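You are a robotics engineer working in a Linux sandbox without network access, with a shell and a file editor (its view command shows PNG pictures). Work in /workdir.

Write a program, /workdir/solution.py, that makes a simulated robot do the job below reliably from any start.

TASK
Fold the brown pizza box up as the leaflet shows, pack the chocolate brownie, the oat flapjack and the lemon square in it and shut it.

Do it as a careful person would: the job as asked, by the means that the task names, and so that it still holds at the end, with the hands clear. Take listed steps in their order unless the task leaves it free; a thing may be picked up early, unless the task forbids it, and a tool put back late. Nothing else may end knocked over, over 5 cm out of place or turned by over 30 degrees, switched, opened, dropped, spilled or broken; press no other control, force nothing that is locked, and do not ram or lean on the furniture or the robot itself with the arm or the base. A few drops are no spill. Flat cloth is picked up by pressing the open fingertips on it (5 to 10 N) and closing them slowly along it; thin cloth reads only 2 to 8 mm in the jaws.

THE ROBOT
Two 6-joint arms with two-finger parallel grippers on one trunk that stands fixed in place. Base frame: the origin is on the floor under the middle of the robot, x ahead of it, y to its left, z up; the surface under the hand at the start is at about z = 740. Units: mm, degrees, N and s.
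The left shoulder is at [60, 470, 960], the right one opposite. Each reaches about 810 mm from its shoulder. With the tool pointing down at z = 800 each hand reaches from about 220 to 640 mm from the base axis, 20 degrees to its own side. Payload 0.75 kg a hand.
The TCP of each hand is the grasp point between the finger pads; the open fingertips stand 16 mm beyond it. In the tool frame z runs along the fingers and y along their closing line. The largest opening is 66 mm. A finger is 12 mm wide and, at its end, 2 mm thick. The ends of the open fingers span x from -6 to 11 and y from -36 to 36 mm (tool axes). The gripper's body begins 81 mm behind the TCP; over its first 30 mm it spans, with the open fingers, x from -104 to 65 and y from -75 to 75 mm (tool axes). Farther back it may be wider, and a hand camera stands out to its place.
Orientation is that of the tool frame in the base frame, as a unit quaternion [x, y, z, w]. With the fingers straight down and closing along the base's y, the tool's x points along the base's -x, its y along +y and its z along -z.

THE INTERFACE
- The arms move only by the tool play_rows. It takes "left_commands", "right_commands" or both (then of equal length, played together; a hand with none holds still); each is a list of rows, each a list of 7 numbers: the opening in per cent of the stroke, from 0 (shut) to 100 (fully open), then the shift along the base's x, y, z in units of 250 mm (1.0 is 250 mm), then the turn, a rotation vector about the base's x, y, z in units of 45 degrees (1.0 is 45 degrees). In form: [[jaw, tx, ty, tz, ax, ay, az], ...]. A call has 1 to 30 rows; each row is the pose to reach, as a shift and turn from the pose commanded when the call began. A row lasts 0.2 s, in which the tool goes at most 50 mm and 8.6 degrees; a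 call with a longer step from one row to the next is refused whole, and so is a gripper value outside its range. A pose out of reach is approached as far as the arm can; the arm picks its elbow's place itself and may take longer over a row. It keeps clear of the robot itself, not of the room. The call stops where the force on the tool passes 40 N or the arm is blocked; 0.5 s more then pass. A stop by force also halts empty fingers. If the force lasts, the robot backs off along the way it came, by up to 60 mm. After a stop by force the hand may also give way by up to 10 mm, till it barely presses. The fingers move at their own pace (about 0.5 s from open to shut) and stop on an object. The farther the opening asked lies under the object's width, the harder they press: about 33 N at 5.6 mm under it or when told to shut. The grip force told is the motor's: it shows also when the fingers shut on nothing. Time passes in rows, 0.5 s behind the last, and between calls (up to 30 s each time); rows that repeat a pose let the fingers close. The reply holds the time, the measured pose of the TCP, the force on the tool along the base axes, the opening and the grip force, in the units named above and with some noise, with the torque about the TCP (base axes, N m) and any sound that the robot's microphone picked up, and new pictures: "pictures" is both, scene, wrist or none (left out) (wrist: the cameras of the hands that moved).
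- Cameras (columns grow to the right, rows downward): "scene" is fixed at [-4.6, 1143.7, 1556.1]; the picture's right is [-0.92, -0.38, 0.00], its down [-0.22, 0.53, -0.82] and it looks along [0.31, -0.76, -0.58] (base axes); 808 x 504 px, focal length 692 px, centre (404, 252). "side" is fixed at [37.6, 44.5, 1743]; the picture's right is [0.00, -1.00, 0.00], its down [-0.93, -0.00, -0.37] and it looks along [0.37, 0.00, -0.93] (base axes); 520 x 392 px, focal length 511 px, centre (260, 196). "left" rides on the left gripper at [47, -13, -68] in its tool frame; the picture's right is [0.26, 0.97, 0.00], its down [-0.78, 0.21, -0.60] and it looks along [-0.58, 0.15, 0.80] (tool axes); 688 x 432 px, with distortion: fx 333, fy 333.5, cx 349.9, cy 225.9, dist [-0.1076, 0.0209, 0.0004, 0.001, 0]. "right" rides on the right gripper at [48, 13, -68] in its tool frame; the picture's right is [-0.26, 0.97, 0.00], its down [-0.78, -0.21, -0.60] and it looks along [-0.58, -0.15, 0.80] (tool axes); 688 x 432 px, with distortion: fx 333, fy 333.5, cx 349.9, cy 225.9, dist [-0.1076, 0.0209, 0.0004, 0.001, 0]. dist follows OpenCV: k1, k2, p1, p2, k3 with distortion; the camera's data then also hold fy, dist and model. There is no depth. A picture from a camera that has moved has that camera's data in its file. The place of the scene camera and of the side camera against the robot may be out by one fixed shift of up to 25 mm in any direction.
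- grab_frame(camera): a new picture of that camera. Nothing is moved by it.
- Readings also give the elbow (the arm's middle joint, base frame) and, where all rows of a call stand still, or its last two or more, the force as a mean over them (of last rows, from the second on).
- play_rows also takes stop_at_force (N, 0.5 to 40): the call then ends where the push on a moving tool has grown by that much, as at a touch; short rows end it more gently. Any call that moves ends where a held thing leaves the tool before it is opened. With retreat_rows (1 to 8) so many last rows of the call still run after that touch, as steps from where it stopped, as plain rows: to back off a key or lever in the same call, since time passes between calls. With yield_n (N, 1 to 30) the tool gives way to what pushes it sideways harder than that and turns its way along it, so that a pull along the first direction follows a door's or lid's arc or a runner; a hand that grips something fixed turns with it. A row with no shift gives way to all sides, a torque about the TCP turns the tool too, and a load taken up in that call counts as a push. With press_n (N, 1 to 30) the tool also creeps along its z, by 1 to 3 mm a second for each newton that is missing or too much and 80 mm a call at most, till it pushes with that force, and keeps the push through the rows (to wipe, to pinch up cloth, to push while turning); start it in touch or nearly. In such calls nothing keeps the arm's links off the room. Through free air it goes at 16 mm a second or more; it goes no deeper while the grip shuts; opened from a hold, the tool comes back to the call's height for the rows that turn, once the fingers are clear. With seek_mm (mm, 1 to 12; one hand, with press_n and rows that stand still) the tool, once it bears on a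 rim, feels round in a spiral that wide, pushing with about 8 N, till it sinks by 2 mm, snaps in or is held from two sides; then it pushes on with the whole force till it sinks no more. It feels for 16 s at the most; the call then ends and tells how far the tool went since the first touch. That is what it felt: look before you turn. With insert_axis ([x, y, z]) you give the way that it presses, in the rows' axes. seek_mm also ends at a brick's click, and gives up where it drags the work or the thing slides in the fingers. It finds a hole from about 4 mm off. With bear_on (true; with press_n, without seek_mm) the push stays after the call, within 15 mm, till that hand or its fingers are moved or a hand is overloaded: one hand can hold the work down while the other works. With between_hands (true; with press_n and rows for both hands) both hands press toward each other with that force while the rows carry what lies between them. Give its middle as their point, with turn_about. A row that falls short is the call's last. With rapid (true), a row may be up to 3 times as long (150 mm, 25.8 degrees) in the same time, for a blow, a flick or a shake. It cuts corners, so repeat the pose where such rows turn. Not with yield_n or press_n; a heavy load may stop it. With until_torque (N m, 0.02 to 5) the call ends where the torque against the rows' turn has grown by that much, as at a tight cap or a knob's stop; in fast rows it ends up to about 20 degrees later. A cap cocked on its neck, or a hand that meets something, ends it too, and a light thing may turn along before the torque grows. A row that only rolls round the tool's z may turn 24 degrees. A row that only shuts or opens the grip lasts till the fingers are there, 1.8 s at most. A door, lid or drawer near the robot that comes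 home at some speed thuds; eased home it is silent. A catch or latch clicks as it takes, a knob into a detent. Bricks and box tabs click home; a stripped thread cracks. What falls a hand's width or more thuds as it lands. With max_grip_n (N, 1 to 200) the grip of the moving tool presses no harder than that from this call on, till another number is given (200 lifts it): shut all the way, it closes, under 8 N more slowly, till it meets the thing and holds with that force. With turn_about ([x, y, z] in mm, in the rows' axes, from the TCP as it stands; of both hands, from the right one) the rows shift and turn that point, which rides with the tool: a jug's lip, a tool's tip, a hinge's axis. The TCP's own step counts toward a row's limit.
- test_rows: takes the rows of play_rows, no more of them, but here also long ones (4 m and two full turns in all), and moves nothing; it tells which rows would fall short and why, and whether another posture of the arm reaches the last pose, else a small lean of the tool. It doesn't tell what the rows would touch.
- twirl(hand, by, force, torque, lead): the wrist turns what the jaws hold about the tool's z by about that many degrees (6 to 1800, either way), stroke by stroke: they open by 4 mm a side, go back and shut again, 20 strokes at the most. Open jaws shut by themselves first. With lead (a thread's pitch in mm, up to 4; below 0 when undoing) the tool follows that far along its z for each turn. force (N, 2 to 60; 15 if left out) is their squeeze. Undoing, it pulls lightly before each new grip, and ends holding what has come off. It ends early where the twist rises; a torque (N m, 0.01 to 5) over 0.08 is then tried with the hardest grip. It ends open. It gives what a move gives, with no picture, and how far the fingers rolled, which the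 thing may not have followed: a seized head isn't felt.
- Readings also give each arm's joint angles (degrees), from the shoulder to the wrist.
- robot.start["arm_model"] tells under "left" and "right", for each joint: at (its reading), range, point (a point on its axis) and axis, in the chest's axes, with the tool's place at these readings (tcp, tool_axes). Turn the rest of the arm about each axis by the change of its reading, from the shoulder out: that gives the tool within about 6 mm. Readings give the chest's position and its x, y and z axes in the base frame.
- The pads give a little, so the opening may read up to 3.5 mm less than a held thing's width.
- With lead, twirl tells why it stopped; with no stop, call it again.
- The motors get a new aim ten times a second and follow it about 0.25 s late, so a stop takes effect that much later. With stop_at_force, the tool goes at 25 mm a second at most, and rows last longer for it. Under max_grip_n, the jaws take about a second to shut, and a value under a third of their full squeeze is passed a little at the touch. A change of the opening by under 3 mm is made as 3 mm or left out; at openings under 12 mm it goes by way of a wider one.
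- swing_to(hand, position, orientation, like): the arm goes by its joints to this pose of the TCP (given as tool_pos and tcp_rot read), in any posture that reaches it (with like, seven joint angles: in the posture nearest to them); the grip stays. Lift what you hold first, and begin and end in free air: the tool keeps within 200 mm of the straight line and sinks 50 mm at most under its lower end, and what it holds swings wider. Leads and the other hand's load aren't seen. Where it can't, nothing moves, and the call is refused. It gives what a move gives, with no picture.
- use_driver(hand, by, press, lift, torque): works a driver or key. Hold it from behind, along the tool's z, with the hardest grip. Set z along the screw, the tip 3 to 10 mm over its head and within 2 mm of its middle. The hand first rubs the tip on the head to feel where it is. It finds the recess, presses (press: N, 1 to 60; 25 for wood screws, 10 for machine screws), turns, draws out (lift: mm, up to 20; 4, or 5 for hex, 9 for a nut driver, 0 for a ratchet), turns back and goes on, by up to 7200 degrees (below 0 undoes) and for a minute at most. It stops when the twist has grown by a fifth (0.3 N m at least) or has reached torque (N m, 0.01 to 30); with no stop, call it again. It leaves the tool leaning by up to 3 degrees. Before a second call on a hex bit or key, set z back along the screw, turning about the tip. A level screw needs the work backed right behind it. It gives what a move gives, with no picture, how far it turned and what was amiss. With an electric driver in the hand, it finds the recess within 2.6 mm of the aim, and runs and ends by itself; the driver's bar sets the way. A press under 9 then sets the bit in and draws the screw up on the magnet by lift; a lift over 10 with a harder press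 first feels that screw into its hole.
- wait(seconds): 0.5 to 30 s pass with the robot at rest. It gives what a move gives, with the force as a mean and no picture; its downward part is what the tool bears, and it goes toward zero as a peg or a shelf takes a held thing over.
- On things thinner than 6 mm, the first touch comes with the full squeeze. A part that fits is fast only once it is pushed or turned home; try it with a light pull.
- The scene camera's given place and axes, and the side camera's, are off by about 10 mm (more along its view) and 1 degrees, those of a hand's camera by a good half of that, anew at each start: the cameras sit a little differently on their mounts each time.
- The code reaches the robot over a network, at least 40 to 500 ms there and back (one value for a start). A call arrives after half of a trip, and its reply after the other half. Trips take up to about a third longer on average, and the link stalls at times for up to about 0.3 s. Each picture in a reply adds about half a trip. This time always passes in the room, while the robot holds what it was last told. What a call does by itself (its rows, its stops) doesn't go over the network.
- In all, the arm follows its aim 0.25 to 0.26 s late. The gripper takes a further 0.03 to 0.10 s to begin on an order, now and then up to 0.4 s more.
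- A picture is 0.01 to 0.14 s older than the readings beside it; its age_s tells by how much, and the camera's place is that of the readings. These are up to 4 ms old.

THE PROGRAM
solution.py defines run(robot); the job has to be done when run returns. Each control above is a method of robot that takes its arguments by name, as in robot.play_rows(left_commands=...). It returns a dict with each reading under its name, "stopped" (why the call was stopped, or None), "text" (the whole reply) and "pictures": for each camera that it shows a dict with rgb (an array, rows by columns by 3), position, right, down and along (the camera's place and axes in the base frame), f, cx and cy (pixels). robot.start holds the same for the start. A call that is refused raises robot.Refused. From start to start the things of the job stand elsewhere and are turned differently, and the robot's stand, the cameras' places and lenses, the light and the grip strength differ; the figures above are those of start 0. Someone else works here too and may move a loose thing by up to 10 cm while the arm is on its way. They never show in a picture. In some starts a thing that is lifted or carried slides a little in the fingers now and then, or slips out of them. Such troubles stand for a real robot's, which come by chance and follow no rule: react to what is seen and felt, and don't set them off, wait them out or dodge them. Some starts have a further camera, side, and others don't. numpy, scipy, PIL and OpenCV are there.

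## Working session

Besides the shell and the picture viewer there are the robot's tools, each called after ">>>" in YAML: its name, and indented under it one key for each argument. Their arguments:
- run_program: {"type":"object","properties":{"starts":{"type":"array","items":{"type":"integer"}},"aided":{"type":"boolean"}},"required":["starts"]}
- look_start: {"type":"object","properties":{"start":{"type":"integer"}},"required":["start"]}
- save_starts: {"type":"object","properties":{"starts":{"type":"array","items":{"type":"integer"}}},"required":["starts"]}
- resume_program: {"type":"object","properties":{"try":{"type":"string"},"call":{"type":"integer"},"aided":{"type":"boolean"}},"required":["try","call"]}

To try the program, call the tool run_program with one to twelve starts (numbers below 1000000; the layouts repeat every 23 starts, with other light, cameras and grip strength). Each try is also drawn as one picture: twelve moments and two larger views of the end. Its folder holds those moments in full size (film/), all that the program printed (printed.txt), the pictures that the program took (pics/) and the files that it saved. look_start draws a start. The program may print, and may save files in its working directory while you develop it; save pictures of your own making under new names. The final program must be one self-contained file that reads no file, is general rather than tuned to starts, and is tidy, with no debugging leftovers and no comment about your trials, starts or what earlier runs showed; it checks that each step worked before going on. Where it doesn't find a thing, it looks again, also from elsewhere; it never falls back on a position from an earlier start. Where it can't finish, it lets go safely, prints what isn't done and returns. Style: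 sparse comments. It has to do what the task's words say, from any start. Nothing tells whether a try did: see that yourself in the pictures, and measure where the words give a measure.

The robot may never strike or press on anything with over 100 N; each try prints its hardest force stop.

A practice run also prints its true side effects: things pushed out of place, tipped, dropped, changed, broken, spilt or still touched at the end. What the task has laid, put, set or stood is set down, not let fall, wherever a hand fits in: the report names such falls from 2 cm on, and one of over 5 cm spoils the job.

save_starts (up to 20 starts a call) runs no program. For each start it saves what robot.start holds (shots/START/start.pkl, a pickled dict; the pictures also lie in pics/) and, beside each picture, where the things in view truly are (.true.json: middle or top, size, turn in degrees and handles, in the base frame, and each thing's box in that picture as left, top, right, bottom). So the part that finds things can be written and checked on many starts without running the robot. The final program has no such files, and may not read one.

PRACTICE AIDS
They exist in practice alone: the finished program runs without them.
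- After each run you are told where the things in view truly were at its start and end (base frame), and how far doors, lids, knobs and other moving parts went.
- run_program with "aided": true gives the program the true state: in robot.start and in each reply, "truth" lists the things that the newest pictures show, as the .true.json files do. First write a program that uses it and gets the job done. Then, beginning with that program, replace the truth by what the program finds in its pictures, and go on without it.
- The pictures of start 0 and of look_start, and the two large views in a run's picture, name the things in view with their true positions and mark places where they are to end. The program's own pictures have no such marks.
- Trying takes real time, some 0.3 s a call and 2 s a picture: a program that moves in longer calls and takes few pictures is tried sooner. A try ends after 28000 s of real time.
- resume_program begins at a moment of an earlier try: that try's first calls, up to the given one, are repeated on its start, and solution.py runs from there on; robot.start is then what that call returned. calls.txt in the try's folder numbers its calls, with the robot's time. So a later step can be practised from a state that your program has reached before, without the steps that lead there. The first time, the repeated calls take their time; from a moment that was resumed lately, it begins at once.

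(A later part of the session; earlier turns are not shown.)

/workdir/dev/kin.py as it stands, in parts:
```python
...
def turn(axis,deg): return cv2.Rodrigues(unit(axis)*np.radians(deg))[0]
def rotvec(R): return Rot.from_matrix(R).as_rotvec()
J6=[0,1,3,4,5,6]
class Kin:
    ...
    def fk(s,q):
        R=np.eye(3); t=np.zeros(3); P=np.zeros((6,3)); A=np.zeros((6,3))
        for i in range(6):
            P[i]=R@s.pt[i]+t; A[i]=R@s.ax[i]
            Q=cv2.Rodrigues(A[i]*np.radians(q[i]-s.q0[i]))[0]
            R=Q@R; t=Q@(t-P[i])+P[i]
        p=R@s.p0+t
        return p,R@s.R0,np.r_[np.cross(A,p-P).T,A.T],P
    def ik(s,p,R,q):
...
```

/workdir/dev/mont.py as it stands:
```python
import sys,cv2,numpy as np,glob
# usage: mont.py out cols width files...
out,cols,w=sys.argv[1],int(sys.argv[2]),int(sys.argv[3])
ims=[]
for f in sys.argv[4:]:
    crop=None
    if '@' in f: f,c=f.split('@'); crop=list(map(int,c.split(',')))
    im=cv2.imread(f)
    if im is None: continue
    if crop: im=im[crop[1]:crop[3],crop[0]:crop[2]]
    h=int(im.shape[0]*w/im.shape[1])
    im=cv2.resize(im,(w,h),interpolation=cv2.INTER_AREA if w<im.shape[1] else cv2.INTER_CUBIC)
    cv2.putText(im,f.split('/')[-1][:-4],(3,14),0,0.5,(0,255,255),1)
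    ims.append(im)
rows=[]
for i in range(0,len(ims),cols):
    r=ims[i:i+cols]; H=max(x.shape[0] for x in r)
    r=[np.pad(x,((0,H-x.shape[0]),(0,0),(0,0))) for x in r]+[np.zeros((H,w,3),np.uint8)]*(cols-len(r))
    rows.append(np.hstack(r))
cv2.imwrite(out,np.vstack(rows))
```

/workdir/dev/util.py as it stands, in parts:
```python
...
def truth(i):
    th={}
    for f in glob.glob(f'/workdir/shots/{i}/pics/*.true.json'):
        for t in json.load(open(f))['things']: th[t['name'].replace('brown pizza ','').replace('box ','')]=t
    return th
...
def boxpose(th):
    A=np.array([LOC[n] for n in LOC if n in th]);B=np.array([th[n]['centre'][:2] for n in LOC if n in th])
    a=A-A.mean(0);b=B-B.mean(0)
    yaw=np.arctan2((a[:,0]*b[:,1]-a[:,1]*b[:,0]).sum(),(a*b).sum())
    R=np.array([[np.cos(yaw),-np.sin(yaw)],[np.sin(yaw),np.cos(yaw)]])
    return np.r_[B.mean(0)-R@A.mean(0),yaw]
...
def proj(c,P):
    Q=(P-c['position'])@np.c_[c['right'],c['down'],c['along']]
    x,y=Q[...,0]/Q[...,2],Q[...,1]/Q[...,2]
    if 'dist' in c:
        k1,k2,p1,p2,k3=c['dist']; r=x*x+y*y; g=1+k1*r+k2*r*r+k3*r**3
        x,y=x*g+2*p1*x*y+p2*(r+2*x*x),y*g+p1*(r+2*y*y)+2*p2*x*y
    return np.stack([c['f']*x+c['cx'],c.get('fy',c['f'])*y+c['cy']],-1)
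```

>>> run_program:
  starts: [17,13,15]
  aided: true

```text
start 17: the program ran to its end; ended at 300 s after 162 calls; force stops 0; side effects: none; picture: runs/006_start17/film.png
truly, at the start (base frame, mm): brown pizza box middle [465.0, 60.0, 741.0], turned -6.0 degrees; chocolate brownie middle [407.0, -283.0, 758.0], turned -52.0 degrees; brown pizza box inside top [465.0, 62.0, 743.0], turned -6.0 degrees; oat flapjack middle [476.0, -241.0, 757.0], turned -62.0 degrees; lemon square middle [544.0, -199.0, 757.0], turned -55.0 degrees; brown pizza box left side middle [357.0, 70.0, 741.0], turned to 0.0 degrees (shut 90.0, open 0.0); white serving board middle [476.0, -241.0, 744.0], turned -58.0 degrees; brown pizza box inner wall middle [449.0, -107.0, 741.0], turned to 0.0 degrees (shut 90.0, open 0.0); brown pizza box left back ear middle [368.0, 183.0, 741.0], turned to 0.0 degrees (shut 90.0, open 0.0); brown pizza box wall top middle [451.0, -80.0, 741.0], turned to -0.0 degrees (shut 90.0, open 0.0); brown pizza box left front ear middle [346.0, -44.0, 741.0], turned to -0.0 degrees (shut 90.0, open 0.0); brown pizza box front wall middle [454.0, -53.0, 741.0], turned to -0.0 degrees (shut 90.0, open 0.0); brown pizza box back wall middle [476.0, 173.0, 741.0], turned to -0.0 degrees (shut 90.0, open 0.0); brown pizza box left lid wing middle [389.0, 293.0, 741.0], turned to 0.0 degrees (shut 90.0, open 0.0); brown pizza box right front ear middle [561.0, -65.0, 741.0], turned to -0.0 degrees (shut 90.0, open 0.0); brown pizza box lid middle [486.0, 280.0, 741.0], turned to 0.0 degrees (shut 90.0, open 0.0)
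truly, at the end (base frame, mm): brown pizza box middle [465.0, 60.0, 741.0], turned -6.0 degrees; chocolate brownie middle [407.0, -283.0, 758.0], turned -52.0 degrees; brown pizza box inside top [465.0, 62.0, 743.0], turned -6.0 degrees; oat flapjack middle [476.0, -241.0, 757.0], turned -62.0 degrees; lemon square middle [544.0, -199.0, 757.0], turned -55.0 degrees; brown pizza box left side middle [357.0, 70.0, 741.0], turned to 0.0 degrees (shut 90.0, open 0.0); brown pizza box left back ear middle [368.0, 183.0, 741.0], turned to 0.0 degrees (shut 90.0, open 0.0); brown pizza box back wall middle [476.0, 173.0, 741.0], turned to -0.0 degrees (shut 90.0, open 0.0); brown pizza box left front ear middle [346.0, -44.0, 741.0], turned to -0.0 degrees (shut 90.0, open 0.0); brown pizza box inner wall middle [449.0, -107.0, 741.0], turned to 0.0 degrees (shut 90.0, open 0.0); brown pizza box front wall middle [454.0, -53.0, 741.0], turned to -0.0 degrees (shut 90.0, open 0.0); brown pizza box wall top middle [451.0, -80.0, 741.0], turned to -0.0 degrees (shut 90.0, open 0.0); brown pizza box right side middle [573.0, 49.0, 741.0], turned to 0.0 degrees (shut 90.0, open 0.0); white serving board middle [476.0, -241.0, 744.0], turned -58.0 degrees; brown pizza box right back ear middle [583.0, 162.0, 741.0], turned to 0.0 degrees (shut 90.0, open 0.0); brown pizza box left lid wing middle [389.0, 293.0, 741.0], turned to 0.0 degrees (shut 90.0, open 0.0)
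truly, parts that move: brown pizza box left side turns from 90 (shut) to 0 (open) degrees: 0 at the start, 0 to 0 on the way, 0 at the end; brown pizza box inner wall turns from 90 (shut) to 0 (open) degrees: 0 at the start, 0 to 0 on the way, 0 at the end; brown pizza box left back ear turns from 90 (shut) to 0 (open) degrees: 0 at the start, 0 to 0 on the way, 0 at the end; brown pizza box wall top turns from 90 (shut) to 0 (open) degrees: -0 at the start, -0 to -0 on the way, -0 at the end; brown pizza box left front ear turns from 90 (shut) to 0 (open) degrees: -0 at the start, -0 to -0 on the way, -0 at the end; brown pizza box front wall turns from 90 (shut) to 0 (open) degrees: -0 at the start, -0 to -0 on the way, -0 at the end; brown pizza box back wall turns from 90 (shut) to 0 (open) degrees: -0 at the start, -0 to -0 on the way, -0 at the end; brown pizza box left lid wing turns from 90 (shut) to 0 (open) degrees: 0 at the start, 0 to 0 on the way, 0 at the end

start 13: the program ran to its end; ended at 331 s after 148 calls; force stops 0; side effects: none; picture: runs/006_start13/film.png
truly, at the start (base frame, mm): brown pizza box middle [450.0, 52.0, 741.0], turned 17.0 degrees; chocolate brownie middle [497.0, -303.0, 758.0], turned -35.0 degrees; brown pizza box inside top [450.0, 54.0, 743.0], turned 17.0 degrees; oat flapjack middle [549.0, -242.0, 757.0], turned -45.0 degrees; lemon square middle [601.0, -182.0, 757.0], turned -38.0 degrees; brown pizza box left side middle [347.0, 20.0, 741.0], turned to 0.0 degrees (shut 90.0, open 0.0); brown pizza box left back ear middle [314.0, 128.0, 741.0], turned to 0.0 degrees (shut 90.0, open 0.0); brown pizza box left front ear middle [380.0, -90.0, 741.0], turned to -0.0 degrees (shut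 90.0, open 0.0); brown pizza box back wall middle [417.0, 160.0, 741.0], turned to -0.0 degrees (shut 90.0, open 0.0); brown pizza box left lid wing middle [290.0, 238.0, 741.0], turned to 0.0 degrees (shut 90.0, open 0.0); brown pizza box front wall middle [483.0, -56.0, 741.0], turned to -0.0 degrees (shut 90.0, open 0.0); brown pizza box inner wall middle [499.0, -108.0, 741.0], turned to 0.0 degrees (shut 90.0, open 0.0); brown pizza box wall top middle [491.0, -83.0, 741.0], turned to -0.0 degrees (shut 90.0, open 0.0); brown pizza box lid middle [385.0, 264.0, 741.0], turned to -0.0 degrees (shut 90.0, open 0.0); brown pizza box right side middle [553.0, 84.0, 741.0], turned to 0.0 degrees (shut 90.0, open 0.0); white serving board middle [549.0, -242.0, 744.0], turned -41.0 degrees
truly, at the end (base frame, mm): brown pizza box middle [450.0, 52.0, 741.0], turned 17.0 degrees; chocolate brownie middle [497.0, -303.0, 758.0], turned -35.0 degrees; brown pizza box inside top [450.0, 54.0, 743.0], turned 17.0 degrees; oat flapjack middle [549.0, -242.0, 757.0], turned -45.0 degrees; lemon square middle [601.0, -182.0, 757.0], turned -38.0 degrees; brown pizza box left front ear middle [380.0, -90.0, 741.0], turned to -0.0 degrees (shut 90.0, open 0.0); brown pizza box front wall middle [483.0, -56.0, 741.0], turned to -0.0 degrees (shut 90.0, open 0.0); brown pizza box wall top middle [491.0, -83.0, 741.0], turned to -0.0 degrees (shut 90.0, open 0.0); brown pizza box left side middle [347.0, 20.0, 741.0], turned to 0.0 degrees (shut 90.0, open 0.0); brown pizza box inner wall middle [499.0, -108.0, 741.0], turned to 0.0 degrees (shut 90.0, open 0.0); brown pizza box lid flap middle [355.0, 362.0, 741.0], turned to 0.0 degrees (shut 90.0, open 0.0); brown pizza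 box lid middle [385.0, 264.0, 741.0], turned to -0.0 degrees (shut 90.0, open 0.0); brown pizza box right front ear middle [587.0, -26.0, 741.0], turned to -0.0 degrees (shut 90.0, open 0.0); white serving board middle [549.0, -242.0, 744.0], turned -41.0 degrees; brown pizza box left lid wing middle [290.0, 238.0, 741.0], turned to 0.0 degrees (shut 90.0, open 0.0); brown pizza box left back ear middle [314.0, 128.0, 741.0], turned to 0.0 degrees (shut 90.0, open 0.0)
truly, parts that move: brown pizza box left side turns from 90 (shut) to 0 (open) degrees: 0 at the start, 0 to 0 on the way, 0 at the end; brown pizza box left back ear turns from 90 (shut) to 0 (open) degrees: 0 at the start, 0 to 0 on the way, 0 at the end; brown pizza box left front ear turns from 90 (shut) to 0 (open) degrees: -0 at the start, -0 to -0 on the way, -0 at the end; brown pizza box back wall turns from 90 (shut) to 0 (open) degrees: -0 at the start, -0 to -0 on the way, -0 at the end; brown pizza box left lid wing turns from 90 (shut) to 0 (open) degrees: 0 at the start, 0 to 0 on the way, 0 at the end; brown pizza box front wall turns from 90 (shut) to 0 (open) degrees: -0 at the start, -0 to -0 on the way, -0 at the end; brown pizza box inner wall turns from 90 (shut) to 0 (open) degrees: 0 at the start, 0 to 0 on the way, 0 at the end; brown pizza box wall top turns from 90 (shut) to 0 (open) degrees: -0 at the start, -0 to -0 on the way, -0 at the end

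start 15: the program ran to its end; ended at 299 s after 148 calls; force stops 0; side effects: none; picture: runs/006_start15/film.png
truly, at the start (base frame, mm): brown pizza box middle [392.0, 124.0, 741.0], turned 0.0 degrees; chocolate brownie middle [357.0, -226.0, 758.0], turned -130.0 degrees; brown pizza box inside top [392.0, 126.0, 743.0], turned 0.0 degrees; oat flapjack middle [413.0, -284.0, 757.0], turned -140.0 degrees; lemon square middle [468.0, -342.0, 757.0], turned -133.0 degrees; brown pizza box front wall middle [391.0, 11.0, 741.0], turned to -0.0 degrees (shut 90.0, open 0.0); brown pizza box left front ear middle [283.0, 10.0, 741.0], turned to -0.0 degrees (shut 90.0, open 0.0); brown pizza box left side middle [284.0, 125.0, 741.0], turned to 0.0 degrees (shut 90.0, open 0.0); brown pizza box wall top middle [391.0, -17.0, 741.0], turned to -0.0 degrees (shut 90.0, open 0.0); brown pizza box inner wall middle [391.0, -44.0, 741.0], turned to 0.0 degrees (shut 90.0, open 0.0); brown pizza box right front ear middle [499.0, 8.0, 741.0], turned to -0.0 degrees (shut 90.0, open 0.0); brown pizza box right side middle [500.0, 123.0, 741.0], turned to 0.0 degrees (shut 90.0, open 0.0); brown pizza box back wall middle [392.0, 237.0, 741.0], turned to -0.0 degrees (shut 90.0, open 0.0); brown pizza box left back ear middle [284.0, 237.0, 741.0], turned to 0.0 degrees (shut 90.0, open 0.0); brown pizza box right back ear middle [500.0, 236.0, 741.0], turned to 0.0 degrees (shut 90.0, open 0.0); white serving board middle [413.0, -284.0, 744.0], turned -136.0 degrees
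truly, at the end (base frame, mm): brown pizza box middle [392.0, 124.0, 741.0], turned 0.0 degrees; chocolate brownie middle [357.0, -226.0, 758.0], turned -130.0 degrees; brown pizza box inside top [392.0, 126.0, 743.0], turned 0.0 degrees; oat flapjack middle [413.0, -284.0, 757.0], turned -140.0 degrees; lemon square middle [468.0, -342.0, 757.0], turned -133.0 degrees; brown pizza box inner wall middle [391.0, -44.0, 741.0], turned to 0.0 degrees (shut 90.0, open 0.0); brown pizza box wall top middle [391.0, -17.0, 741.0], turned to -0.0 degrees (shut 90.0, open 0.0); brown pizza box front wall middle [391.0, 11.0, 741.0], turned to -0.0 degrees (shut 90.0, open 0.0); brown pizza box left front ear middle [283.0, 10.0, 741.0], turned to -0.0 degrees (shut 90.0, open 0.0); brown pizza box right front ear middle [499.0, 8.0, 741.0], turned to -0.0 degrees (shut 90.0, open 0.0); brown pizza box left lid wing middle [295.0, 349.0, 741.0], turned to 0.0 degrees (shut 90.0, open 0.0); white serving board middle [413.0, -284.0, 744.0], turned -136.0 degrees; brown pizza box lid flap middle [394.0, 449.0, 741.0], turned to 0.0 degrees (shut 90.0, open 0.0); brown pizza box lid middle [393.0, 345.0, 741.0], turned to 0.0 degrees (shut 90.0, open 0.0); brown pizza box left back ear middle [284.0, 237.0, 741.0], turned to 0.0 degrees (shut 90.0, open 0.0); brown pizza box right lid wing middle [491.0, 348.0, 741.0], turned to 0.0 degrees (shut 90.0, open 0.0)
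truly, parts that move: brown pizza box front wall turns from 90 (shut) to 0 (open) degrees: -0 at the start, -0 to -0 on the way, -0 at the end; brown pizza box left front ear turns from 90 (shut) to 0 (open) degrees: -0 at the start, -0 to -0 on the way, -0 at the end; brown pizza box left side turns from 90 (shut) to 0 (open) degrees: 0 at the start, 0 to 0 on the way, 0 at the end; brown pizza box wall top turns from 90 (shut) to 0 (open) degrees: -0 at the start, -0 to -0 on the way, -0 at the end; brown pizza box inner wall turns from 90 (shut) to 0 (open) degrees: 0 at the start, 0 to 0 on the way, 0 at the end; brown pizza box right front ear turns from 90 (shut) to 0 (open) degrees: -0 at the start, -0 to -0 on the way, -0 at the end; brown pizza box right side turns from 90 (shut) to 0 (open) degrees: 0 at the start, 0 to 0 on the way, 0 at the end; brown pizza box back wall turns from 90 (shut) to 0 (open) degrees: -0 at the start, -0 to -0 on the way, -0 at the end
!! left hand out of reach, approached as far as the arm can row 1 (row 1: joint 2 at its end (1 is at the shoulder); short by 8.0 mm and 1.0 degrees)
```

```bash
cd /workdir; cat > dev/an2.py <<'E'
from kin import *
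import matplotlib
np.set_printoptions(precision=2)
E
python3 -c "import matplotlib" ; cat > dev/an2.py <<'E'
from kin import *
from scipy.optimize import least_squares
np.set_printoptions(precision=2)
for run in ('006_start17','006_start13','006_start15'):
  L=pickle.load(open(f'/workdir/runs/{run}/log.pkl','rb'))
  for h in('left','right'):
    K=Kin(L[0]['arm_model'][h],np.array([0,0,960.]))
    D=[]
    for r in L[1:150]:
        if 'cmd' not in r or r['cmd'][0]!=h or h+'_mean force' not in r: continue
        q=np.array(r[h+'_joint angles'])[J6]; p,R,J,P=K.fk(q)
        qc,e=K.ik(r['cmd'][1],r['cmd'][2],q)
        F=np.array(r[h+'_mean force']);T=np.array(r[h+'_wrist_torque'])
        tau=-(J[:3].T@F/1000+J[3:].T@T)
        # gravity-like levers
        lev=np.array([np.cross(J[3:,j],p-R[:,2]*100-P[j])[2] for j in range(6)])
        D.append((qc-q,tau,np.degrees(np.linalg.inv(J)),lev))
    dq,tau,Ji,lev=map(np.array,zip(*D))
    def res(x): return (dq+Ji[:,:,:3]@x[:3]-tau*x[3:9]-lev*x[9:15]/500-x[15:21]).ravel()
    s=least_squares(lambda x:np.r_[res(x),x[9:]*.01],np.zeros(21),loss='soft_l1',f_scale=.1);x=s.x
    e=dq+Ji[:,:,:3]@x[:3]
    print(run,h,'off',x[:3],'K',1/x[3:9],'\n  grav',x[9:15],'c',x[15:],'rms',res(x).reshape(-1,6).std(0),'\n  dq10',np.percentile(e,10,axis=0),'dq90',np.percentile(e,90,axis=0),'\n  tau',np.percentile(tau,10,axis=0),np.percentile(tau,90,axis=0))
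E
cd dev; python3 an2.py; cd ..; f=($(ls runs/006_start17/pics/*right.png | tail -6)); python3 dev/mont.py tmp/a.png 3 600 ${f[0]}@150,0,550,260 ${f[1]}@150,0,550,260 ${f[2]}@150,0,550,260 ${f[3]}@150,0,550,260 ${f[4]}@150,0,550,260 ${f[5]}@150,0,550,260
```

```text
006_start17 left off [ 0.68 -0.76  7.35] K [216.58 -13.76   6.61   2.76 -22.24   0.71] 
  grav [ 0.   -2.11 -0.3   1.89  2.39  0.12] c [ 0.03 -2.88 -0.73 -0.11 -0.12  0.36] rms [0.17 0.76 0.35 0.33 0.36 0.35] 
  dq10 [-0.18 -1.75 -1.26 -0.5  -0.53 -0.01] dq90 [0.26 0.06 0.01 0.32 0.55 0.75] 
  tau [-1.02 -1.64 -3.26 -0.33 -2.77 -0.05] [1.01 0.72 3.17 0.36 2.49 0.04]
006_start17 right off [1.67 0.95 4.9 ] K [ 30.43  -7.76   5.89  -3.38 -14.41  -0.51] 
  grav [-0.   -5.38 -1.32  2.02  3.1  -0.24] c [-0.09 -6.61 -1.52  0.12  0.14  0.03] rms [0.16 0.75 0.36 0.38 0.31 0.45] 
  dq10 [-0.3  -1.7  -1.56 -0.23 -0.5  -0.53] dq90 [ 0.13  0.24 -0.13  0.56  0.47  0.46] 
  tau [-0.83 -1.34 -3.06 -0.16 -2.41 -0.07] [0.5  0.78 3.2  0.16 2.51 0.06]
006_start13 left off [-0.25  1.39  8.23] K [ 9.36  5.18  5.02  2.43 -7.18 -2.18] 
  grav [-0.   -1.38  0.2   1.06  1.11  0.2 ] c [-0.11 -1.89 -0.27 -0.07  0.07  0.17] rms [0.2  0.73 0.25 0.36 0.3  0.37] 
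  dq10 [-0.38 -1.88 -1.11 -0.56 -0.36 -0.32] dq90 [ 0.15 -0.08  0.23  0.33  0.61  0.58] 
  tau [-0.63 -1.55 -3.12 -0.15 -2.45 -0.06] [0.57 0.36 2.75 0.19 1.97 0.04]
006_start13 right off [-1.52 -1.46  5.64] K [-20.35   7.31   7.88  -1.35 -15.73  -0.32] 
  grav [-0.   -2.33 -1.13  2.88  1.86  1.16] c [ 0.04 -3.67 -0.54 -0.09  0.02  0.4 ] rms [0.17 0.71 0.38 0.54 0.43 0.57] 
  dq10 [-0.21 -2.4  -0.42 -0.77 -0.69 -0.43] dq90 [ 0.24 -0.58  0.77  0.69  0.49  0.94] 
  tau [-0.67 -1.29 -2.81 -0.18 -2.13 -0.05] [0.84 0.69 2.8  0.21 2.05 0.06]
006_start15 left off [ 1.87 -0.16  9.11] K [ 31.53  -8.15   5.91   1.59  44.89 -14.74] 
  grav [-0.    0.25  4.66 -0.24  0.84  0.34] c [-0.16 -0.34  1.62  0.02  0.25 -0.07] rms [0.4  0.91 1.07 0.73 0.87 0.8 ] 
  dq10 [-0.45 -1.82 -2.41 -0.72 -0.29 -0.77] dq90 [ 0.65  0.18 -0.07  0.62  2.07  0.87] 
  tau [-0.65 -1.47 -3.   -0.26 -2.08 -0.06] [0.81 0.58 2.95 0.21 2.39 0.06]
006_start15 right off [ 0.79 -0.7   4.5 ] K [  6.73  14.01   6.65   1.62 -26.41   1.95] 
  grav [ 0.   -6.09  1.11  2.75  1.38 -0.67] c [-0.18 -7.48  0.13  0.13  0.02 -0.05] rms [0.16 0.7  0.38 0.33 0.37 0.39] 
  dq10 [-0.39 -1.94 -1.27 -0.29 -0.46 -0.49] dq90 [ 0.07 -0.05  0.04  0.53  0.48  0.25] 
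  tau [-0.68 -1.92 -3.17 -0.16 -2.71 -0.06] [0.9  0.93 2.85 0.18 2.23 0.07]Traceback (most recent call last):
  File "<string>", line 1, in <module>
    import matplotlib
ModuleNotFoundError: No module named 'matplotlib'
```

View /workdir/tmp/a.png

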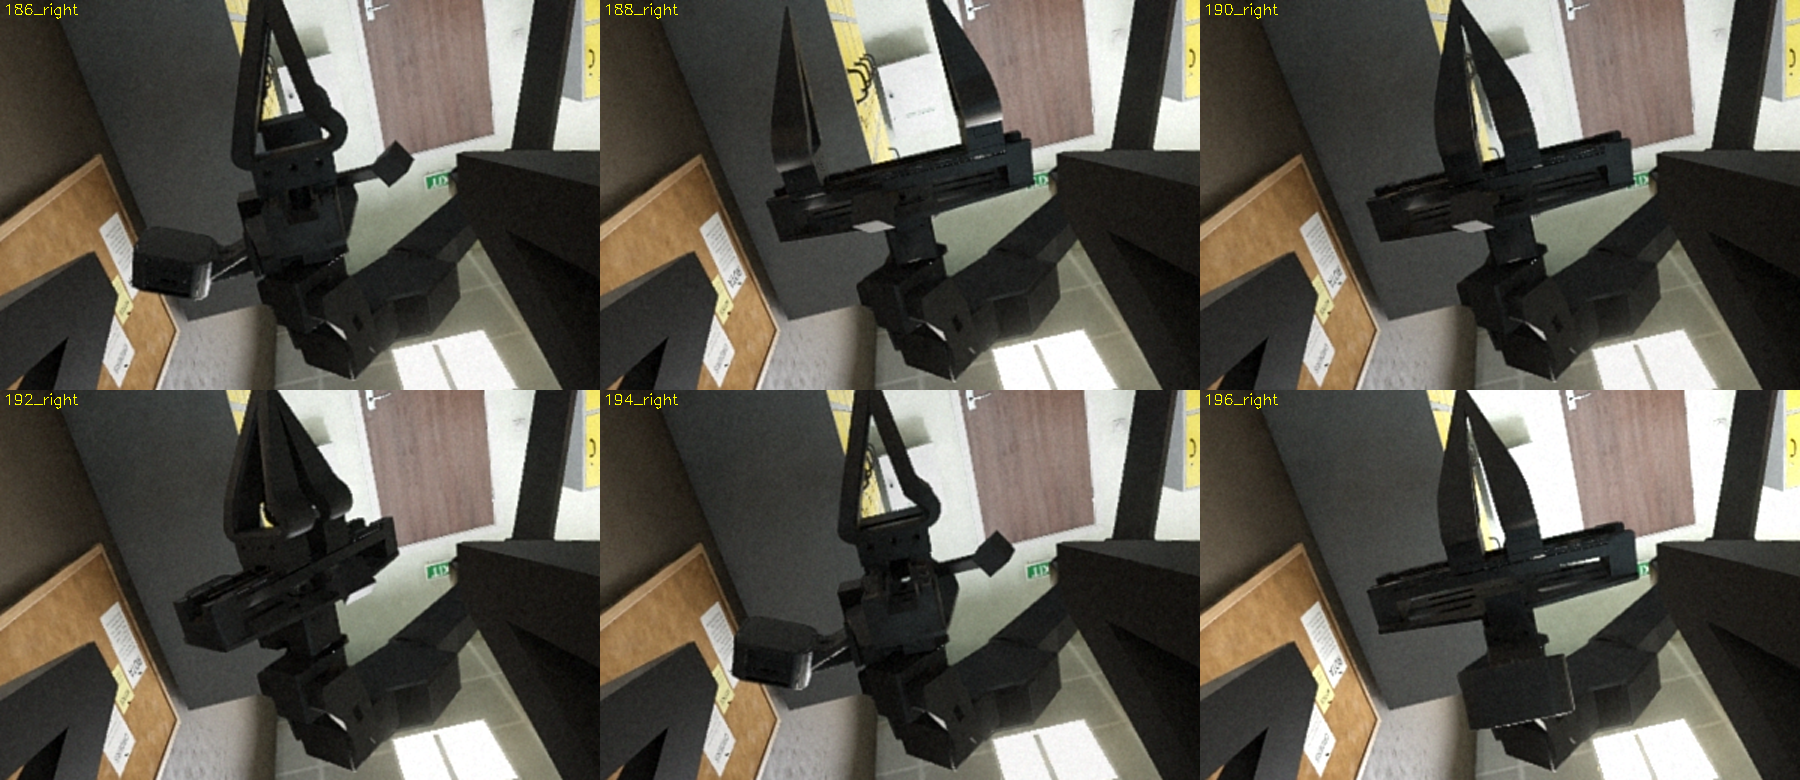

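```bash
cd /workdir; cat > dev/an2.py <<'E'
from kin import *
from scipy.optimize import least_squares
np.set_printoptions(precision=2)
for run in ('006_start17','006_start13'):
  L=pickle.load(open(f'/workdir/runs/{run}/log.pkl','rb'))
  for h in('left','right'):
    K=Kin(L[0]['arm_model'][h],np.array([0,0,960.]))
    D=[];prev=None
    for r in L[1:148]:
        if 'cmd' not in r or r['cmd'][0]!=h: continue
        q=np.array(r[h+'_joint angles'])[J6]; p,R,J,P=K.fk(q)
        qc,e=K.ik(r['cmd'][1],r['cmd'][2],q)
        if prev is not None:
            qb,_=K.ik(r['cmd'][1]*.8+prev[1]*.2,Rot.from_rotvec(.2*rotvec(prev[2]@r['cmd'][2].T)).as_matrix()@r['cmd'][2],q)
            mv=q-qp; 
            com=p-R[:,2]*110
            lev=np.array([np.cross(J[3:,j],com-P[j])[2] for j in range(6)])/500
            lev[1]=(np.cross(J[3:,1],com-P[1])[2]+np.cross(J[3:,1],P[2]-P[1])[2])/800
            D.append((qc-q,mv,qc-qb,np.degrees(np.linalg.inv(J)),lev))
        prev=r['cmd'];qp=q
    dq,mv,last,Ji,lev=map(np.array,zip(*D))
    ok=(np.abs(mv)>.3)&(np.sign(mv)==np.sign(last))
    def res(x): return ((dq+Ji[:,:,:3]@x[:3]-np.sign(mv)*(x[3:9]+x[15:21]*np.abs(lev))-lev*x[9:15])*ok).ravel()
    s=least_squares(lambda x:np.r_[res(x),x[9:]*.1],np.zeros(21),loss='soft_l1',f_scale=.1);x=s.x
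    print(run,h,'off',x[:3],'f',x[3:9],'fg',x[15:],'\n  grav',x[9:15],'rms',np.sqrt((res(x).reshape(-1,6)**2).sum(0)/ok.sum(0)))
    if run=='006_start17' and h=='left':
        for i in range(3,27): print(mv[i],(dq+Ji[:,:,:3]@x[:3])[i],lev[i][[1,2]])
E
cd dev; python3 an2.py
```

```text
006_start17 left off [ 1.03 -0.26  7.95] f [0.04 0.38 0.47 0.18 0.16 0.24] fg [-0.    0.45 -0.1  -0.05  0.89 -0.  ] 
  grav [-0.    1.08  1.05  0.58  2.4   0.  ] rms [0.15 0.22 0.38 0.31 0.35 0.45]
[ 0.   0.9 -0.6 -0.5  0.7  2. ] [-0.01 -0.38 -0.61 -0.21 -0.13  0.46] [-0.83 -0.52]
[ 0.9 -0.3  0.6 -0.1 -1.7  2.4] [ 0.17 -1.84  0.   -0.4  -0.31  0.67] [-0.83 -0.53]
[  0.   16.4 -41.5  16.2  29.4  52.1] [-0.2  -0.33 -0.88  0.19  0.09  0.29] [-1.01 -0.58]
[-0.3  2.3 -5.7 -0.1  3.6  1.6] [-0.16  0.03 -1.63 -0.14  0.87  0.43] [-1.03 -0.58]
[ 0.   1.8 -4.3 -0.6  0.7  0.3] [ 0.04 -0.22 -1.01 -0.33  0.13  0.17] [-1.04 -0.58]
[  6.9  -1.3  26.4 -57.9 -41.4 131.1] [-0.09  0.08 -1.73  0.28  0.37 -0.18] [-1.04 -0.6 ]
[ 0.2 -0.1  2.9 -4.6 -1.6  3.8] [-0.16 -2.06 -0.24  0.2  -0.2  -0.13] [-1.04 -0.59]
[ 0.1  0.  -1.3  0.2  0.2 -0.4] [-0.01 -0.76 -0.93  0.4  -0.05 -0.17] [-1.04 -0.6 ]
[  -4.2  -12.9   25.9   36.2  -20.6 -163. ] [-0.16 -1.46 -0.86 -0.18 -0.17  0.29] [-0.9  -0.54]
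[ 0.1 -1.2  1.6 -2.8 -1.5  5.9] [ 0.26 -1.71  0.01 -1.31 -0.64  1.59] [-0.89 -0.54]
[ 0.4  0.  -0.6  0.2 -0.3  1.3] [ 0.21 -0.99 -0.79 -0.81 -0.47  1.41] [-0.9  -0.55]
[ 16.2  -5.2  -1.7 -26.6  36.1 113.8] [-0.13 -0.95 -1.21  0.14  0.68  0.32] [-0.82 -0.51]
[-0.1 -0.2  0.9  0.  -2.3  2.2] [-0.3  -1.7   0.07 -0.21 -0.21  0.29] [-0.82 -0.51]
[ 0.5  0.   0.   0.1  0.  -0.4] [-0.07 -1.16 -0.84 -0.12  0.44 -0.01] [-0.82 -0.51]
[  -2.7   25.3  -53.1   -4.6   31.  -160. ] [-0.26 -0.71  0.12 -0.51 -0.93  0.51] [-1.06 -0.57]
[ 0.  -2.4  7.9 -0.1 -5.3  5.9] [-0.29 -2.1   0.17 -0.61 -0.56  0.78] [-1.04 -0.57]
[-0.3  4.5 -8.6 -2.4  3.1 -0.9] [-0.16 -0.89  0.07 -0.68 -0.65  0.66] [-1.07 -0.57]
[-35.1 -16.7  23.3  55.2   5.   52.4] [ 0.25 -1.95 -0.23 -0.1  -0.12  0.48] [-0.93 -0.53]
[ 0.8  1.6 -3.1  0.7  3.8  1.8] [ 0.05 -0.06 -1.34  0.22  0.25  0.53] [-0.94 -0.53]
[ 1.   0.1  2.  -0.9 -0.4  1.6] [ 0.15 -1.   -0.9  -0.3   0.63  0.52] [-0.94 -0.52]
[ 10.1  15.8 -12.   23.6 -23.3   5.8] [-0.07  0.01 -1.67 -0.02  0.11  0.73] [-1.07 -0.57]
[ 0.   0.1  0.6  0.2 -1.7 -3.1] [ 0.14  0.05 -0.69  0.03 -0.11  0.24] [-1.08 -0.58]
[-0.3 -1.3  4.6 -0.8 -1.2 -2.4] [-0.16 -1.99 -0.43 -0.19 -0.01  0.3 ] [-1.06 -0.56]
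[  9.7 -40.6  46.9 -24.5 -24.4  40.4] [-0.08 -1.25 -0.42 -0.27  0.35  0.45] [-0.72 -0.58]
006_start17 right off [1.31 1.25 4.79] f [0.11 0.72 1.5  0.22 0.22 0.2 ] fg [ 0.    0.15 -1.86 -1.43 -1.18 -0.  ] 
  grav [0.   0.88 1.29 2.13 1.97 0.  ] rms [0.12 0.21 0.41 0.36 0.31 0.42]
006_start13 left off [-0.63  1.75  8.48] f [0.15 0.24 0.09 0.16 0.28 0.15] fg [-0.    0.72  0.7   0.57 -0.35  0.  ] 
  grav [ 0.    1.39  0.33  1.42 -0.39  0.  ] rms [0.17 0.16 0.32 0.37 0.31 0.37]
006_start13 right off [-0.79 -1.67  5.06] f [ 0.07 -0.11  0.49  0.18  0.18  0.24] fg [ 0.    0.99 -0.28  1.49  0.58 -0.  ] 
  grav [-0.    1.45 -0.07  0.14  2.36  0.02] rms [0.15 0.25 0.37 0.52 0.36 0.61]
```

```bash
cd /workdir; cat > dev/pnp0.py <<'E'
from kin import *
from util import proj,truth,boxpose
from scipy.ndimage import map_coordinates
import sys
HALF=[(0,-191),(30,-191),(30,-193.5),(62,-193.5),(62,-191),(77,-191),(81,-144),(81,-137),(84,-137),(84,-89),(87,-86),(87,-144.5),(120,-144.5),(130.5,-129),(130.5,-85.7),(132,-85.7),(132,85.7),(130.5,85.7),(130.5,119),(121,139.5),(87,139.5),(87,86),(84,89),(84,137),(80,137),(80,141),(92,149),(105,162),(114,175),(119,184),(119,282),(80,297),(80,305),(75,305),(64,344),(0,344)]
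def samples(half,step=5):
    P=[];N=[];I=[]
    for sg in(1,-1):
        for i,(a,b) in enumerate(zip(half,half[1:])):
            a=np.array(a,float);b=np.array(b,float);l=np.linalg.norm(b-a)
            if l<9: continue
            t=(b-a)/l
            for u in np.linspace(3,l-3,max(2,int(l/step))):
                p=a+t*u;P.append([sg*p[0],p[1],3]);N.append([sg*t[1],-t[0],0]);I.append((i,u/l))
    return np.array(P),np.array(N),np.array(I)
def setcam(c,p,R): return dict(c,position=p,right=R[:,0],down=R[:,1],along=R[:,2])
def camR(c): return Rot.from_matrix(np.c_[c['right'],c['down'],c['along']]).as_matrix()
def fit(c,P,N,ranges=(45,45,30,20,12,8,5,3,3,3)):
    im=c['rgb'].astype(np.float32);H,W=im.shape[:2]
    f=im[...,0]-im[...,2]
    dark=cv2.dilate(cv2.erode((cv2.blur(im.max(2),(3,3))<75).astype(np.uint8),np.ones((5,5))),np.ones((13,13)))
    p=np.array(c['position']);R=camR(c);p0=p.copy();R0=R.copy()
    for rg in ranges:
        g=cv2.GaussianBlur(f,(0,0),max(.8,rg/15))
        k=setcam(c,p,R);uv=proj(k,P);T=np.cross([0,0,1],N);t=proj(k,P+T)-uv;n=np.c_[t[:,1],-t[:,0]];n/=np.linalg.norm(n,axis=1)[:,None]
        n*=np.sign(((proj(k,P+N)-uv)*n).sum(1))[:,None]
        Q=(P-p)@R
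        ok=(uv[:,0]>4)&(uv[:,0]<W-4)&(uv[:,1]>4)&(uv[:,1]<H-4)&(Q[:,2]>20)&(np.hypot(Q[:,0],Q[:,1])<1.6*Q[:,2])
        s=np.arange(-rg-1,rg+1.1,.5);X=uv[:,None]+s[None,:,None]*n[:,None]-.5
        v=map_coordinates(g,[X[...,1],X[...,0]],order=1,mode='nearest');dk=map_coordinates(dark,[X[...,1],X[...,0]],order=0,cval=1)
        d=(v[:,:-4]-v[:,4:])*(1-dk[:,2:-2]);j=d.argmax(1);a=np.arange(len(j));jj=np.clip(j,1,d.shape[1]-2)
        den=d[a,jj-1]-2*d[a,jj]+d[a,jj+1];off=s[2:-2][jj]+.25*(d[a,jj-1]-d[a,jj+1])/np.minimum(den,-1e-3)
        ok&=(d[a,j]>25/max(1,rg/12))&(j==jj)
        if ok.sum()<20: return None
        J=[]
        for e in np.eye(3): J.append(((proj(setcam(c,p+e*.1,R),P)-uv)*n).sum(1)*10)
        for e in np.eye(3): J.append(((proj(setcam(c,p,turn(e,.1)@R),P)-uv)*n).sum(1)*10)
        J=np.array(J).T[ok];r=off[ok];x=np.zeros(6);pri=np.diag([1/10]*3+[1/4]*3)*max(.3,rg/3);x0=np.r_[p-p0,np.degrees(rotvec(R@R0.T))]
        for it in range(8):
            w=1/(1+((r-J@x)/max(.5,rg/(1+it)/1.5))**2)
            Hs=J.T@(J*w[:,None])+pri@pri
            x=np.linalg.solve(Hs,J.T@(w*r)-pri@pri@x0)
        p=p+x[:3];R=Rot.from_rotvec(x[3:],degrees=True).as_matrix()@R
    e=r-J@x
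    return dict(p=p,R=R,n=int((abs(e)<1).sum()),rms=np.median(abs(e)),H=Hs,ok=ok,e=e,uv=uv,scale=((proj(k,P+N)-uv)*n).sum(1)[ok])
if __name__=='__main__':
    P,N,I=samples(HALF);out={};acc=[]
    for st in(17,13,15):
        L=pickle.load(open(f'/workdir/runs/006_start{st}/log.pkl','rb'))
        x,y,a=boxpose(truth(st));B=turn([0,0,1],np.degrees(a));Pw=P@B.T+[x,y,740];Nw=N@B.T
        for r in L[1:148]:
            for h,c in r.get('pictures',{}).items():
                f=fit(c,Pw,Nw)
                if f is None or f['n']<70 or f['rms']>.6: print(st,h,'fail',f and (f['n'],f['rms']));continue
                Rt=Rot.from_quat(r[h+'_tcp_rot']).as_matrix();R0=camR(c);dR=f['R']@R0.T
                tcp=f['p']+dR@(r[h+'_tool_pos']-c['position'])
                if st==17: print(st,h,f['n'],round(f['rms'],2),'dtcp',tcp-r[h+'_tool_pos'],'drot',np.degrees(rotvec(dR)),'tool',np.degrees(rotvec(dR))@Rt)
                out.setdefault((st,h),[]).append(dict(p=f['p'],R=f['R'],H=f['H'],r={k:v for k,v in r.items() if k not in('pictures','truth')},cp=c['position'],cR=R0,m=L[0]['arm_model'][h]))
                acc.append(np.c_[I[f['ok']],f['e']/f['scale']])
    pickle.dump(out,open('/workdir/tmp/pnp.pkl','wb'));acc=np.vstack(acc)
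    np.set_printoptions(precision=2)
    for i in np.unique(acc[:,0]):
        a=acc[acc[:,0]==i];print(HALF[int(i)],HALF[int(i)+1],len(a),np.array([np.median(a[a[:,1]<.4,2]),np.median(a[a[:,1]>.6,2])]))
E
cd dev; python3 pnp0.py 2>&1 | awk 'NR<=22 || /fail|^\(/'
```

```text
17 left 155 0.24 dtcp [-2.42  3.82  1.06] drot [-0.65  1.58  0.16] tool [-0.36  1.5  -0.76]
17 left 165 0.23 dtcp [-2.31  4.01  0.96] drot [-0.7   1.54  0.06] tool [-0.27  1.52 -0.7 ]
17 left 160 0.23 dtcp [4.65 1.85 3.22] drot [0.15 1.8  0.21] tool [ 1.75  0.35 -0.32]
17 left 153 0.29 dtcp [2.54 4.54 3.31] drot [-0.25  1.76 -0.52] tool [1.04 1.53 0.18]
17 left 115 0.17 dtcp [-2.93  3.97 -3.86] drot [0.13 1.13 0.76] tool [-1.29 -0.23 -0.4 ]
17 left 106 0.14 dtcp [-2.88  3.99 -3.73] drot [0.1  1.1  0.82] tool [-1.28 -0.27 -0.43]
17 left 70 0.15 dtcp [3.61 6.02 0.87] drot [0.27 1.27 0.52] tool [ 0.82  0.91 -0.67]
17 left 135 0.18 dtcp [-2.77  8.17 -0.04] drot [0.15 1.38 0.6 ] tool [-1.    1.13 -0.03]
17 left 146 0.25 dtcp [4.44 0.42 1.76] drot [0.76 1.73 0.64] tool [1.88 0.15 0.63]
17 left 119 0.2 dtcp [4.02 3.57 1.81] drot [0.65 1.57 0.74] tool [1.77 0.26 0.48]
17 left 214 0.32 dtcp [0.76 5.25 3.28] drot [-1.31  1.49 -0.28] tool [1.53 1.11 0.66]
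17 left 75 0.25 dtcp [1.23 6.31 3.75] drot [-0.74  1.53 -0.03] tool [ 1.12  1.21 -0.43]
17 left 184 0.22 dtcp [-1.44  6.72  0.81] drot [-0.59  1.55 -0.15] tool [ 0.28  1.61 -0.3 ]
17 left 187 0.24 dtcp [-1.28  6.81  0.07] drot [-0.5   1.52 -0.12] tool [ 0.25  1.54 -0.36]
17 left fail (55, np.float64(0.22298911767468266))
17 left fail (34, np.float64(0.09679045228508584))
17 left 73 0.14 dtcp [-3.63  3.22  2.6 ] drot [0.47 1.61 0.94] tool [-0.53  1.84 -0.  ]
17 left fail (68, np.float64(0.10513217854275236))
17 left 193 0.17 dtcp [4.   0.79 2.61] drot [-1.04  0.96 -0.07] tool [ 1.04 -0.97 -0.1 ]
17 left 211 0.2 dtcp [-3.5   4.1   1.42] drot [-0.08  1.58 -0.15] tool [-1.35  0.75  0.34]
17 left 76 0.15 dtcp [-3.97 -0.24  5.98] drot [-1.4   0.91  0.1 ] tool [-0.56  1.57  0.11]
17 left 71 0.13 dtcp [-4.07 -0.34  6.23] drot [-1.46  0.84  0.09] tool [-0.55  1.58  0.21]
17 right fail (68, np.float64(0.41110439879962074))
17 right fail (64, np.float64(0.20106459681153221))
17 right fail (52, np.float64(0.4549558778975349))
17 right fail (40, np.float64(0.22459876077041085))
17 right fail (40, np.float64(0.24696083158797047))
17 right fail (43, np.float64(0.3596482658236111))
17 right fail (59, np.float64(0.293639092709419))
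17 right fail (59, np.float64(0.3165355318156575))
17 right fail (69, np.float64(0.3726358294994715))
17 right fail (66, np.float64(0.29253283919523826))
13 left fail (69, np.float64(0.15333142251506787))
13 left fail (65, np.float64(0.13610618613305528))
13 left fail (66, np.float64(0.2583441985726208))
13 left fail (58, np.float64(0.13676214122798647))
13 left fail (48, np.float64(0.11784092103665372))
13 left fail (63, np.float64(0.18161819209655952))
13 left fail (49, np.float64(0.2996983903425233))
13 right fail (66, np.float64(0.1215382439382221))
13 right fail (59, np.float64(0.1745825310156865))
13 right fail None
13 right fail None
13 right fail (41, np.float64(0.23253205997328658))
13 right fail (58, np.float64(0.3075336563618568))
13 right fail (60, np.float64(0.17564090731296517))
13 right fail (66, np.float64(0.44500860967337513))
13 right fail (66, np.float64(0.39997303995864114))
13 right fail (50, np.float64(0.29028126770346196))
15 left fail (69, np.float64(0.18141394366910132))
15 left fail (68, np.float64(0.13645200674883934))
15 left fail (57, np.float64(0.37748021266871595))
15 right fail (69, np.float64(0.3815832438813616))
15 right fail (18, np.float64(0.21210649992879846))
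15 right fail (66, np.float64(0.3981927433589192))
15 right fail (30, np.float64(0.3019848555174531))
15 right fail (30, np.float64(0.18707962781747528))
15 right fail (62, np.float64(0.3868165304328754))
15 right fail (61, np.float64(0.22790510000682057))
15 right fail (65, np.float64(0.2523869778776802))
15 right fail (53, np.float64(0.39984521606413437))
15 right fail (56, np.float64(0.5484809572421393))
15 right fail (22, np.float64(0.15235784634952693))
(0, -191) (30, -191) 551 [-0.21 -0.21]
(30, -193.5) (62, -193.5) 500 [0.22 0.17]
(62, -191) (77, -191) 237 [-0.14 -0.36]
(77, -191) (81, -144) 858 [0.76 0.2 ]
(84, -137) (84, -89) 297 [0.82 0.62]
(87, -86) (87, -144.5) 433 [-0.03  0.08]
(87, -144.5) (120, -144.5) 505 [1.33 0.79]
(120, -144.5) (130.5, -129) 279 [ 0.31 -1.2 ]
(130.5, -129) (130.5, -85.7) 793 [-0.29 -0.36]
(132, -85.7) (132, 85.7) 4326 [ 0.04 -0.02]
(130.5, 85.7) (130.5, 119) 866 [-0.54 -0.38]
(130.5, 119) (121, 139.5) 583 [-0.07 -0.42]
(121, 139.5) (87, 139.5) 902 [0.53 0.45]
(87, 139.5) (87, 86) 1110 [-0.08 -0.05]
(84, 89) (84, 137) 1046 [-0.12 -0.1 ]
(80, 141) (92, 149) 231 [0.32 1.53]
(92, 149) (105, 162) 328 [1.95 1.58]
(105, 162) (114, 175) 445 [0.81 0.2 ]
(114, 175) (119, 184) 276 [-0.34 -0.54]
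(119, 184) (119, 282) 2386 [0.23 0.17]
(119, 282) (80, 297) 882 [0.05 0.09]
(75, 305) (64, 344) 885 [-0.77 -0.99]
(64, 344) (0, 344) 1316 [-0.03 -0.01]
```

```bash
cd /workdir/dev; python3 - <<'E'
s=open('pnp0.py').read()
import re
s=re.sub(r"HALF=.*","HALF=[(0,-190.8),(30,-190.8),(30,-193.7),(62,-193.7),(62,-190.8),(78,-190.8),(81,-144),(81,-137),(84.3,-137),(84.3,-89),(87,-86),(87,-145.5),(120,-145.5),(130,-127.5),(130,-85.7),(132,-85.7),(132,85.7),(130,85.7),(130,119.5),(120.3,140),(87,140),(87,86),(84,89),(84,137),(80,137),(80,141),(93,147.4),(106.2,160.8),(114.2,175),(119.2,185.5),(119.2,282),(80,297),(80,305),(74.3,305),(63,344),(0,344)]",s,1)
s=s.replace("f['n']<70","f['n']<50")
open('pnp0.py','w').write(s)
E
python3 pnp0.py > /dev/null; cat > an3.py <<'E'
from kin import *
from scipy.optimize import least_squares
np.set_printoptions(precision=2)
D=pickle.load(open('/workdir/tmp/pnp.pkl','rb'))
for (st,h),V in D.items():
    K=Kin(V[0]['m'],np.array([0,0,960.]))
    for v in V:
        r=v['r'];q=np.array(r[h+'_joint angles'])[J6];_,_,J,P=K.fk(q)
        p=np.array(r[h+'_tool_pos']);R=Rot.from_quat(r[h+'_tcp_rot']).as_matrix()
        Jc=np.r_[np.cross(J[3:].T,v['cp']-P).T*np.pi/180,J[3:]]
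        M=np.zeros((6,6));M[:3,:3]=R;M[3:,3:]=R
        ms=[(.8,(P[1]+P[2])/2,1),(.55,(P[2]+P[4])/2,2),(.9,p-R@[15,0,125],5)]
        g=np.array([sum(-m*9.81e-3*np.cross(J[3:,j],c-P[j])[2] for m,c,k in ms if k>=j) for j in range(6)])
        qc,_=K.ik(r['cmd'][1],r['cmd'][2],q)
        v.update(y=np.r_[v['p']-v['cp'],np.degrees(rotvec(v['R']@v['cR'].T))],Jc=Jc,M=M,g=g,dq=qc-q,J=J)
        C=np.linalg.inv(v['H'])*.5**2+np.diag([.5]*3+[.08]*3)**2;v['W']=np.linalg.cholesky(np.linalg.inv(C)).T
        S=np.eye(6);d=p-v['cp'];S[:3,3:]=np.cross(np.eye(3),d).T*np.pi/180;v['S']=S
    for name in('off','off+g','off+g+sg'):
        def A(v):
            a=[v['Jc'],v['M'],np.eye(6)[:,:3]]
            if 'g' in name:a.append((v['Jc']*v['g'])[:,1:])
            if 'sg' in name:a.append((v['Jc']*np.tanh(v['g']/np.array([1,.3,.3,.05,.05,.02])))[:,3:])
            return np.hstack(a)
        As=[A(v) for v in V];n=As[0].shape[1];pri=np.r_[[1/1.5]*6,[1/4]*3,[1/.6]*3,[2]*3,[.3]*(n-15)]
        s=least_squares(lambda x:np.r_[np.concatenate([v['W']@(v['y']-a@x) for v,a in zip(V,As)]),pri*x],np.zeros(n),loss='cauchy',f_scale=2);x=s.x
        E=np.array([v['S']@(v['y']-a@x) for v,a in zip(V,As)])
        print(st,h,len(V),name,'cost %.0f'%s.cost,'med',np.median(abs(E),0),'\n     ',x[:6],x[6:12],x[12:15],x[15:]) if name!='off' else print(st,h,name,'cost %.0f'%s.cost,np.median(abs(E),0))
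E
python3 an3.py
```

```text
17 left off cost 54 [0.22 0.22 0.25 0.07 0.07 0.06]
17 left 31 off+g cost 53 med [0.23 0.23 0.26 0.07 0.07 0.04] 
      [-0.3  -0.24  0.16  1.22  0.89 -0.61] [ 0.67  4.63 -2.22  0.2   0.32 -0.01] [ 3.61 -0.02 -0.58] [ 0.    0.01 -0.11 -0.07  0.65]
17 left 31 off+g+sg cost 53 med [0.23 0.22 0.25 0.07 0.07 0.04] 
      [-0.3  -0.23  0.16  1.22  0.9  -0.62] [ 0.67  4.63 -2.23  0.2   0.32 -0.01] [ 3.59 -0.03 -0.59] [ 0.    0.01 -0.12 -0.1   1.09  0.    0.01 -0.02]
17 right off cost 124 [0.78 0.54 0.54 0.09 0.22 0.06]
17 right 30 off+g cost 123 med [0.8  0.5  0.55 0.09 0.21 0.06] 
      [ 0.05 -0.01 -0.06 -0.14  0.63 -0.83] [-9.78  0.71 -0.03 -0.66  0.06 -0.2 ] [ 1.71 -0.41  0.42] [ 0.01  0.    0.11 -0.26 -0.03]
17 right 30 off+g+sg cost 123 med [0.82 0.53 0.56 0.09 0.2  0.06] 
      [ 0.05 -0.02  0.01 -0.14  0.63 -0.83] [-9.77  0.72 -0.01 -0.67  0.07 -0.2 ] [ 1.71 -0.44  0.43] [ 0.01 -0.02  0.08 -0.42  0.16  0.01  0.04 -0.01]
13 left off cost 112 [0.47 0.52 0.49 0.13 0.15 0.08]
13 left 31 off+g cost 111 med [0.44 0.51 0.58 0.13 0.16 0.08] 
      [ 1.14  0.33  0.22 -4.07 -2.89  2.75] [ 0.41  0.41  3.14 -0.12  0.02 -0.26] [-8.55 -4.72  0.54] [-0.01 -0.04  0.03  0.12 -0.3 ]
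13 left 31 off+g+sg cost 109 med [0.46 0.47 0.59 0.11 0.17 0.07] 
      [ 1.14  0.37  0.24 -4.08 -2.88  2.76] [ 0.41  0.44  3.14 -0.11  0.03 -0.26] [-8.65 -4.73  0.64] [-0.01 -0.05 -0.14  0.07  2.    0.04  0.02 -0.11]
13 right off cost 128 [0.67 0.78 0.84 0.13 0.11 0.08]
13 right 29 off+g cost 122 med [0.63 0.77 0.6  0.09 0.11 0.05] 
      [-1.08 -0.67  0.03  2.96 -2.56 -4.11] [ 4.98 -7.06 -0.92 -0.68 -0.15 -0.14] [-7.21 -0.57  0.36] [ 0.02  0.15  0.21 -0.18  0.6 ]
13 right 29 off+g+sg cost 121 med [0.57 0.74 0.58 0.12 0.12 0.07] 
      [-1.09 -0.67  0.06  2.96 -2.53 -4.12] [ 4.96 -7.07 -0.92 -0.68 -0.16 -0.14] [-7.25 -0.45  0.33] [ 0.02  0.15  0.5  -0.07 -0.36 -0.07 -0.06  0.05]
15 left off cost 97 [0.47 0.62 0.39 0.09 0.15 0.07]
15 left 32 off+g cost 94 med [0.42 0.58 0.38 0.08 0.11 0.05] 
      [-0.59 -0.09  0.35  1.88 -1.27 -1.03] [-2.82  5.59  9.53 -0.3   0.09  0.07] [-2.92 -0.4   0.26] [-0.02 -0.02  0.21  0.1   0.42]
15 left 32 off+g+sg cost 94 med [0.42 0.58 0.38 0.08 0.11 0.05] 
      [-0.59 -0.08  0.35  1.88 -1.27 -1.03] [-2.82  5.59  9.52 -0.29  0.09  0.07] [-2.92 -0.4   0.26] [-0.02 -0.02  0.16  0.15  0.22  0.01 -0.01  0.01]
15 right off cost 106 [0.21 0.39 0.51 0.08 0.16 0.11]
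15 right 28 off+g cost 105 med [0.25 0.39 0.47 0.08 0.15 0.1 ] 
      [-0.44 -0.44  0.62  1.72  2.12 -3.39] [-7.77 -5.43  7.7  -0.46  0.09 -0.2 ] [ 9.15 -1.06 -0.35] [ 0.01 -0.03  0.09 -0.09 -0.35]
15 right 28 off+g+sg cost 104 med [0.28 0.38 0.47 0.08 0.14 0.11] 
      [-0.44 -0.41  0.59  1.72  2.11 -3.39] [-7.78 -5.43  7.62 -0.46  0.1  -0.2 ] [ 9.11 -1.08 -0.33] [ 0.01 -0.02  0.19 -0.13 -2.13 -0.03  0.01  0.08]<stdin>:3: DeprecationWarning: 'count' is passed as positional argument
```

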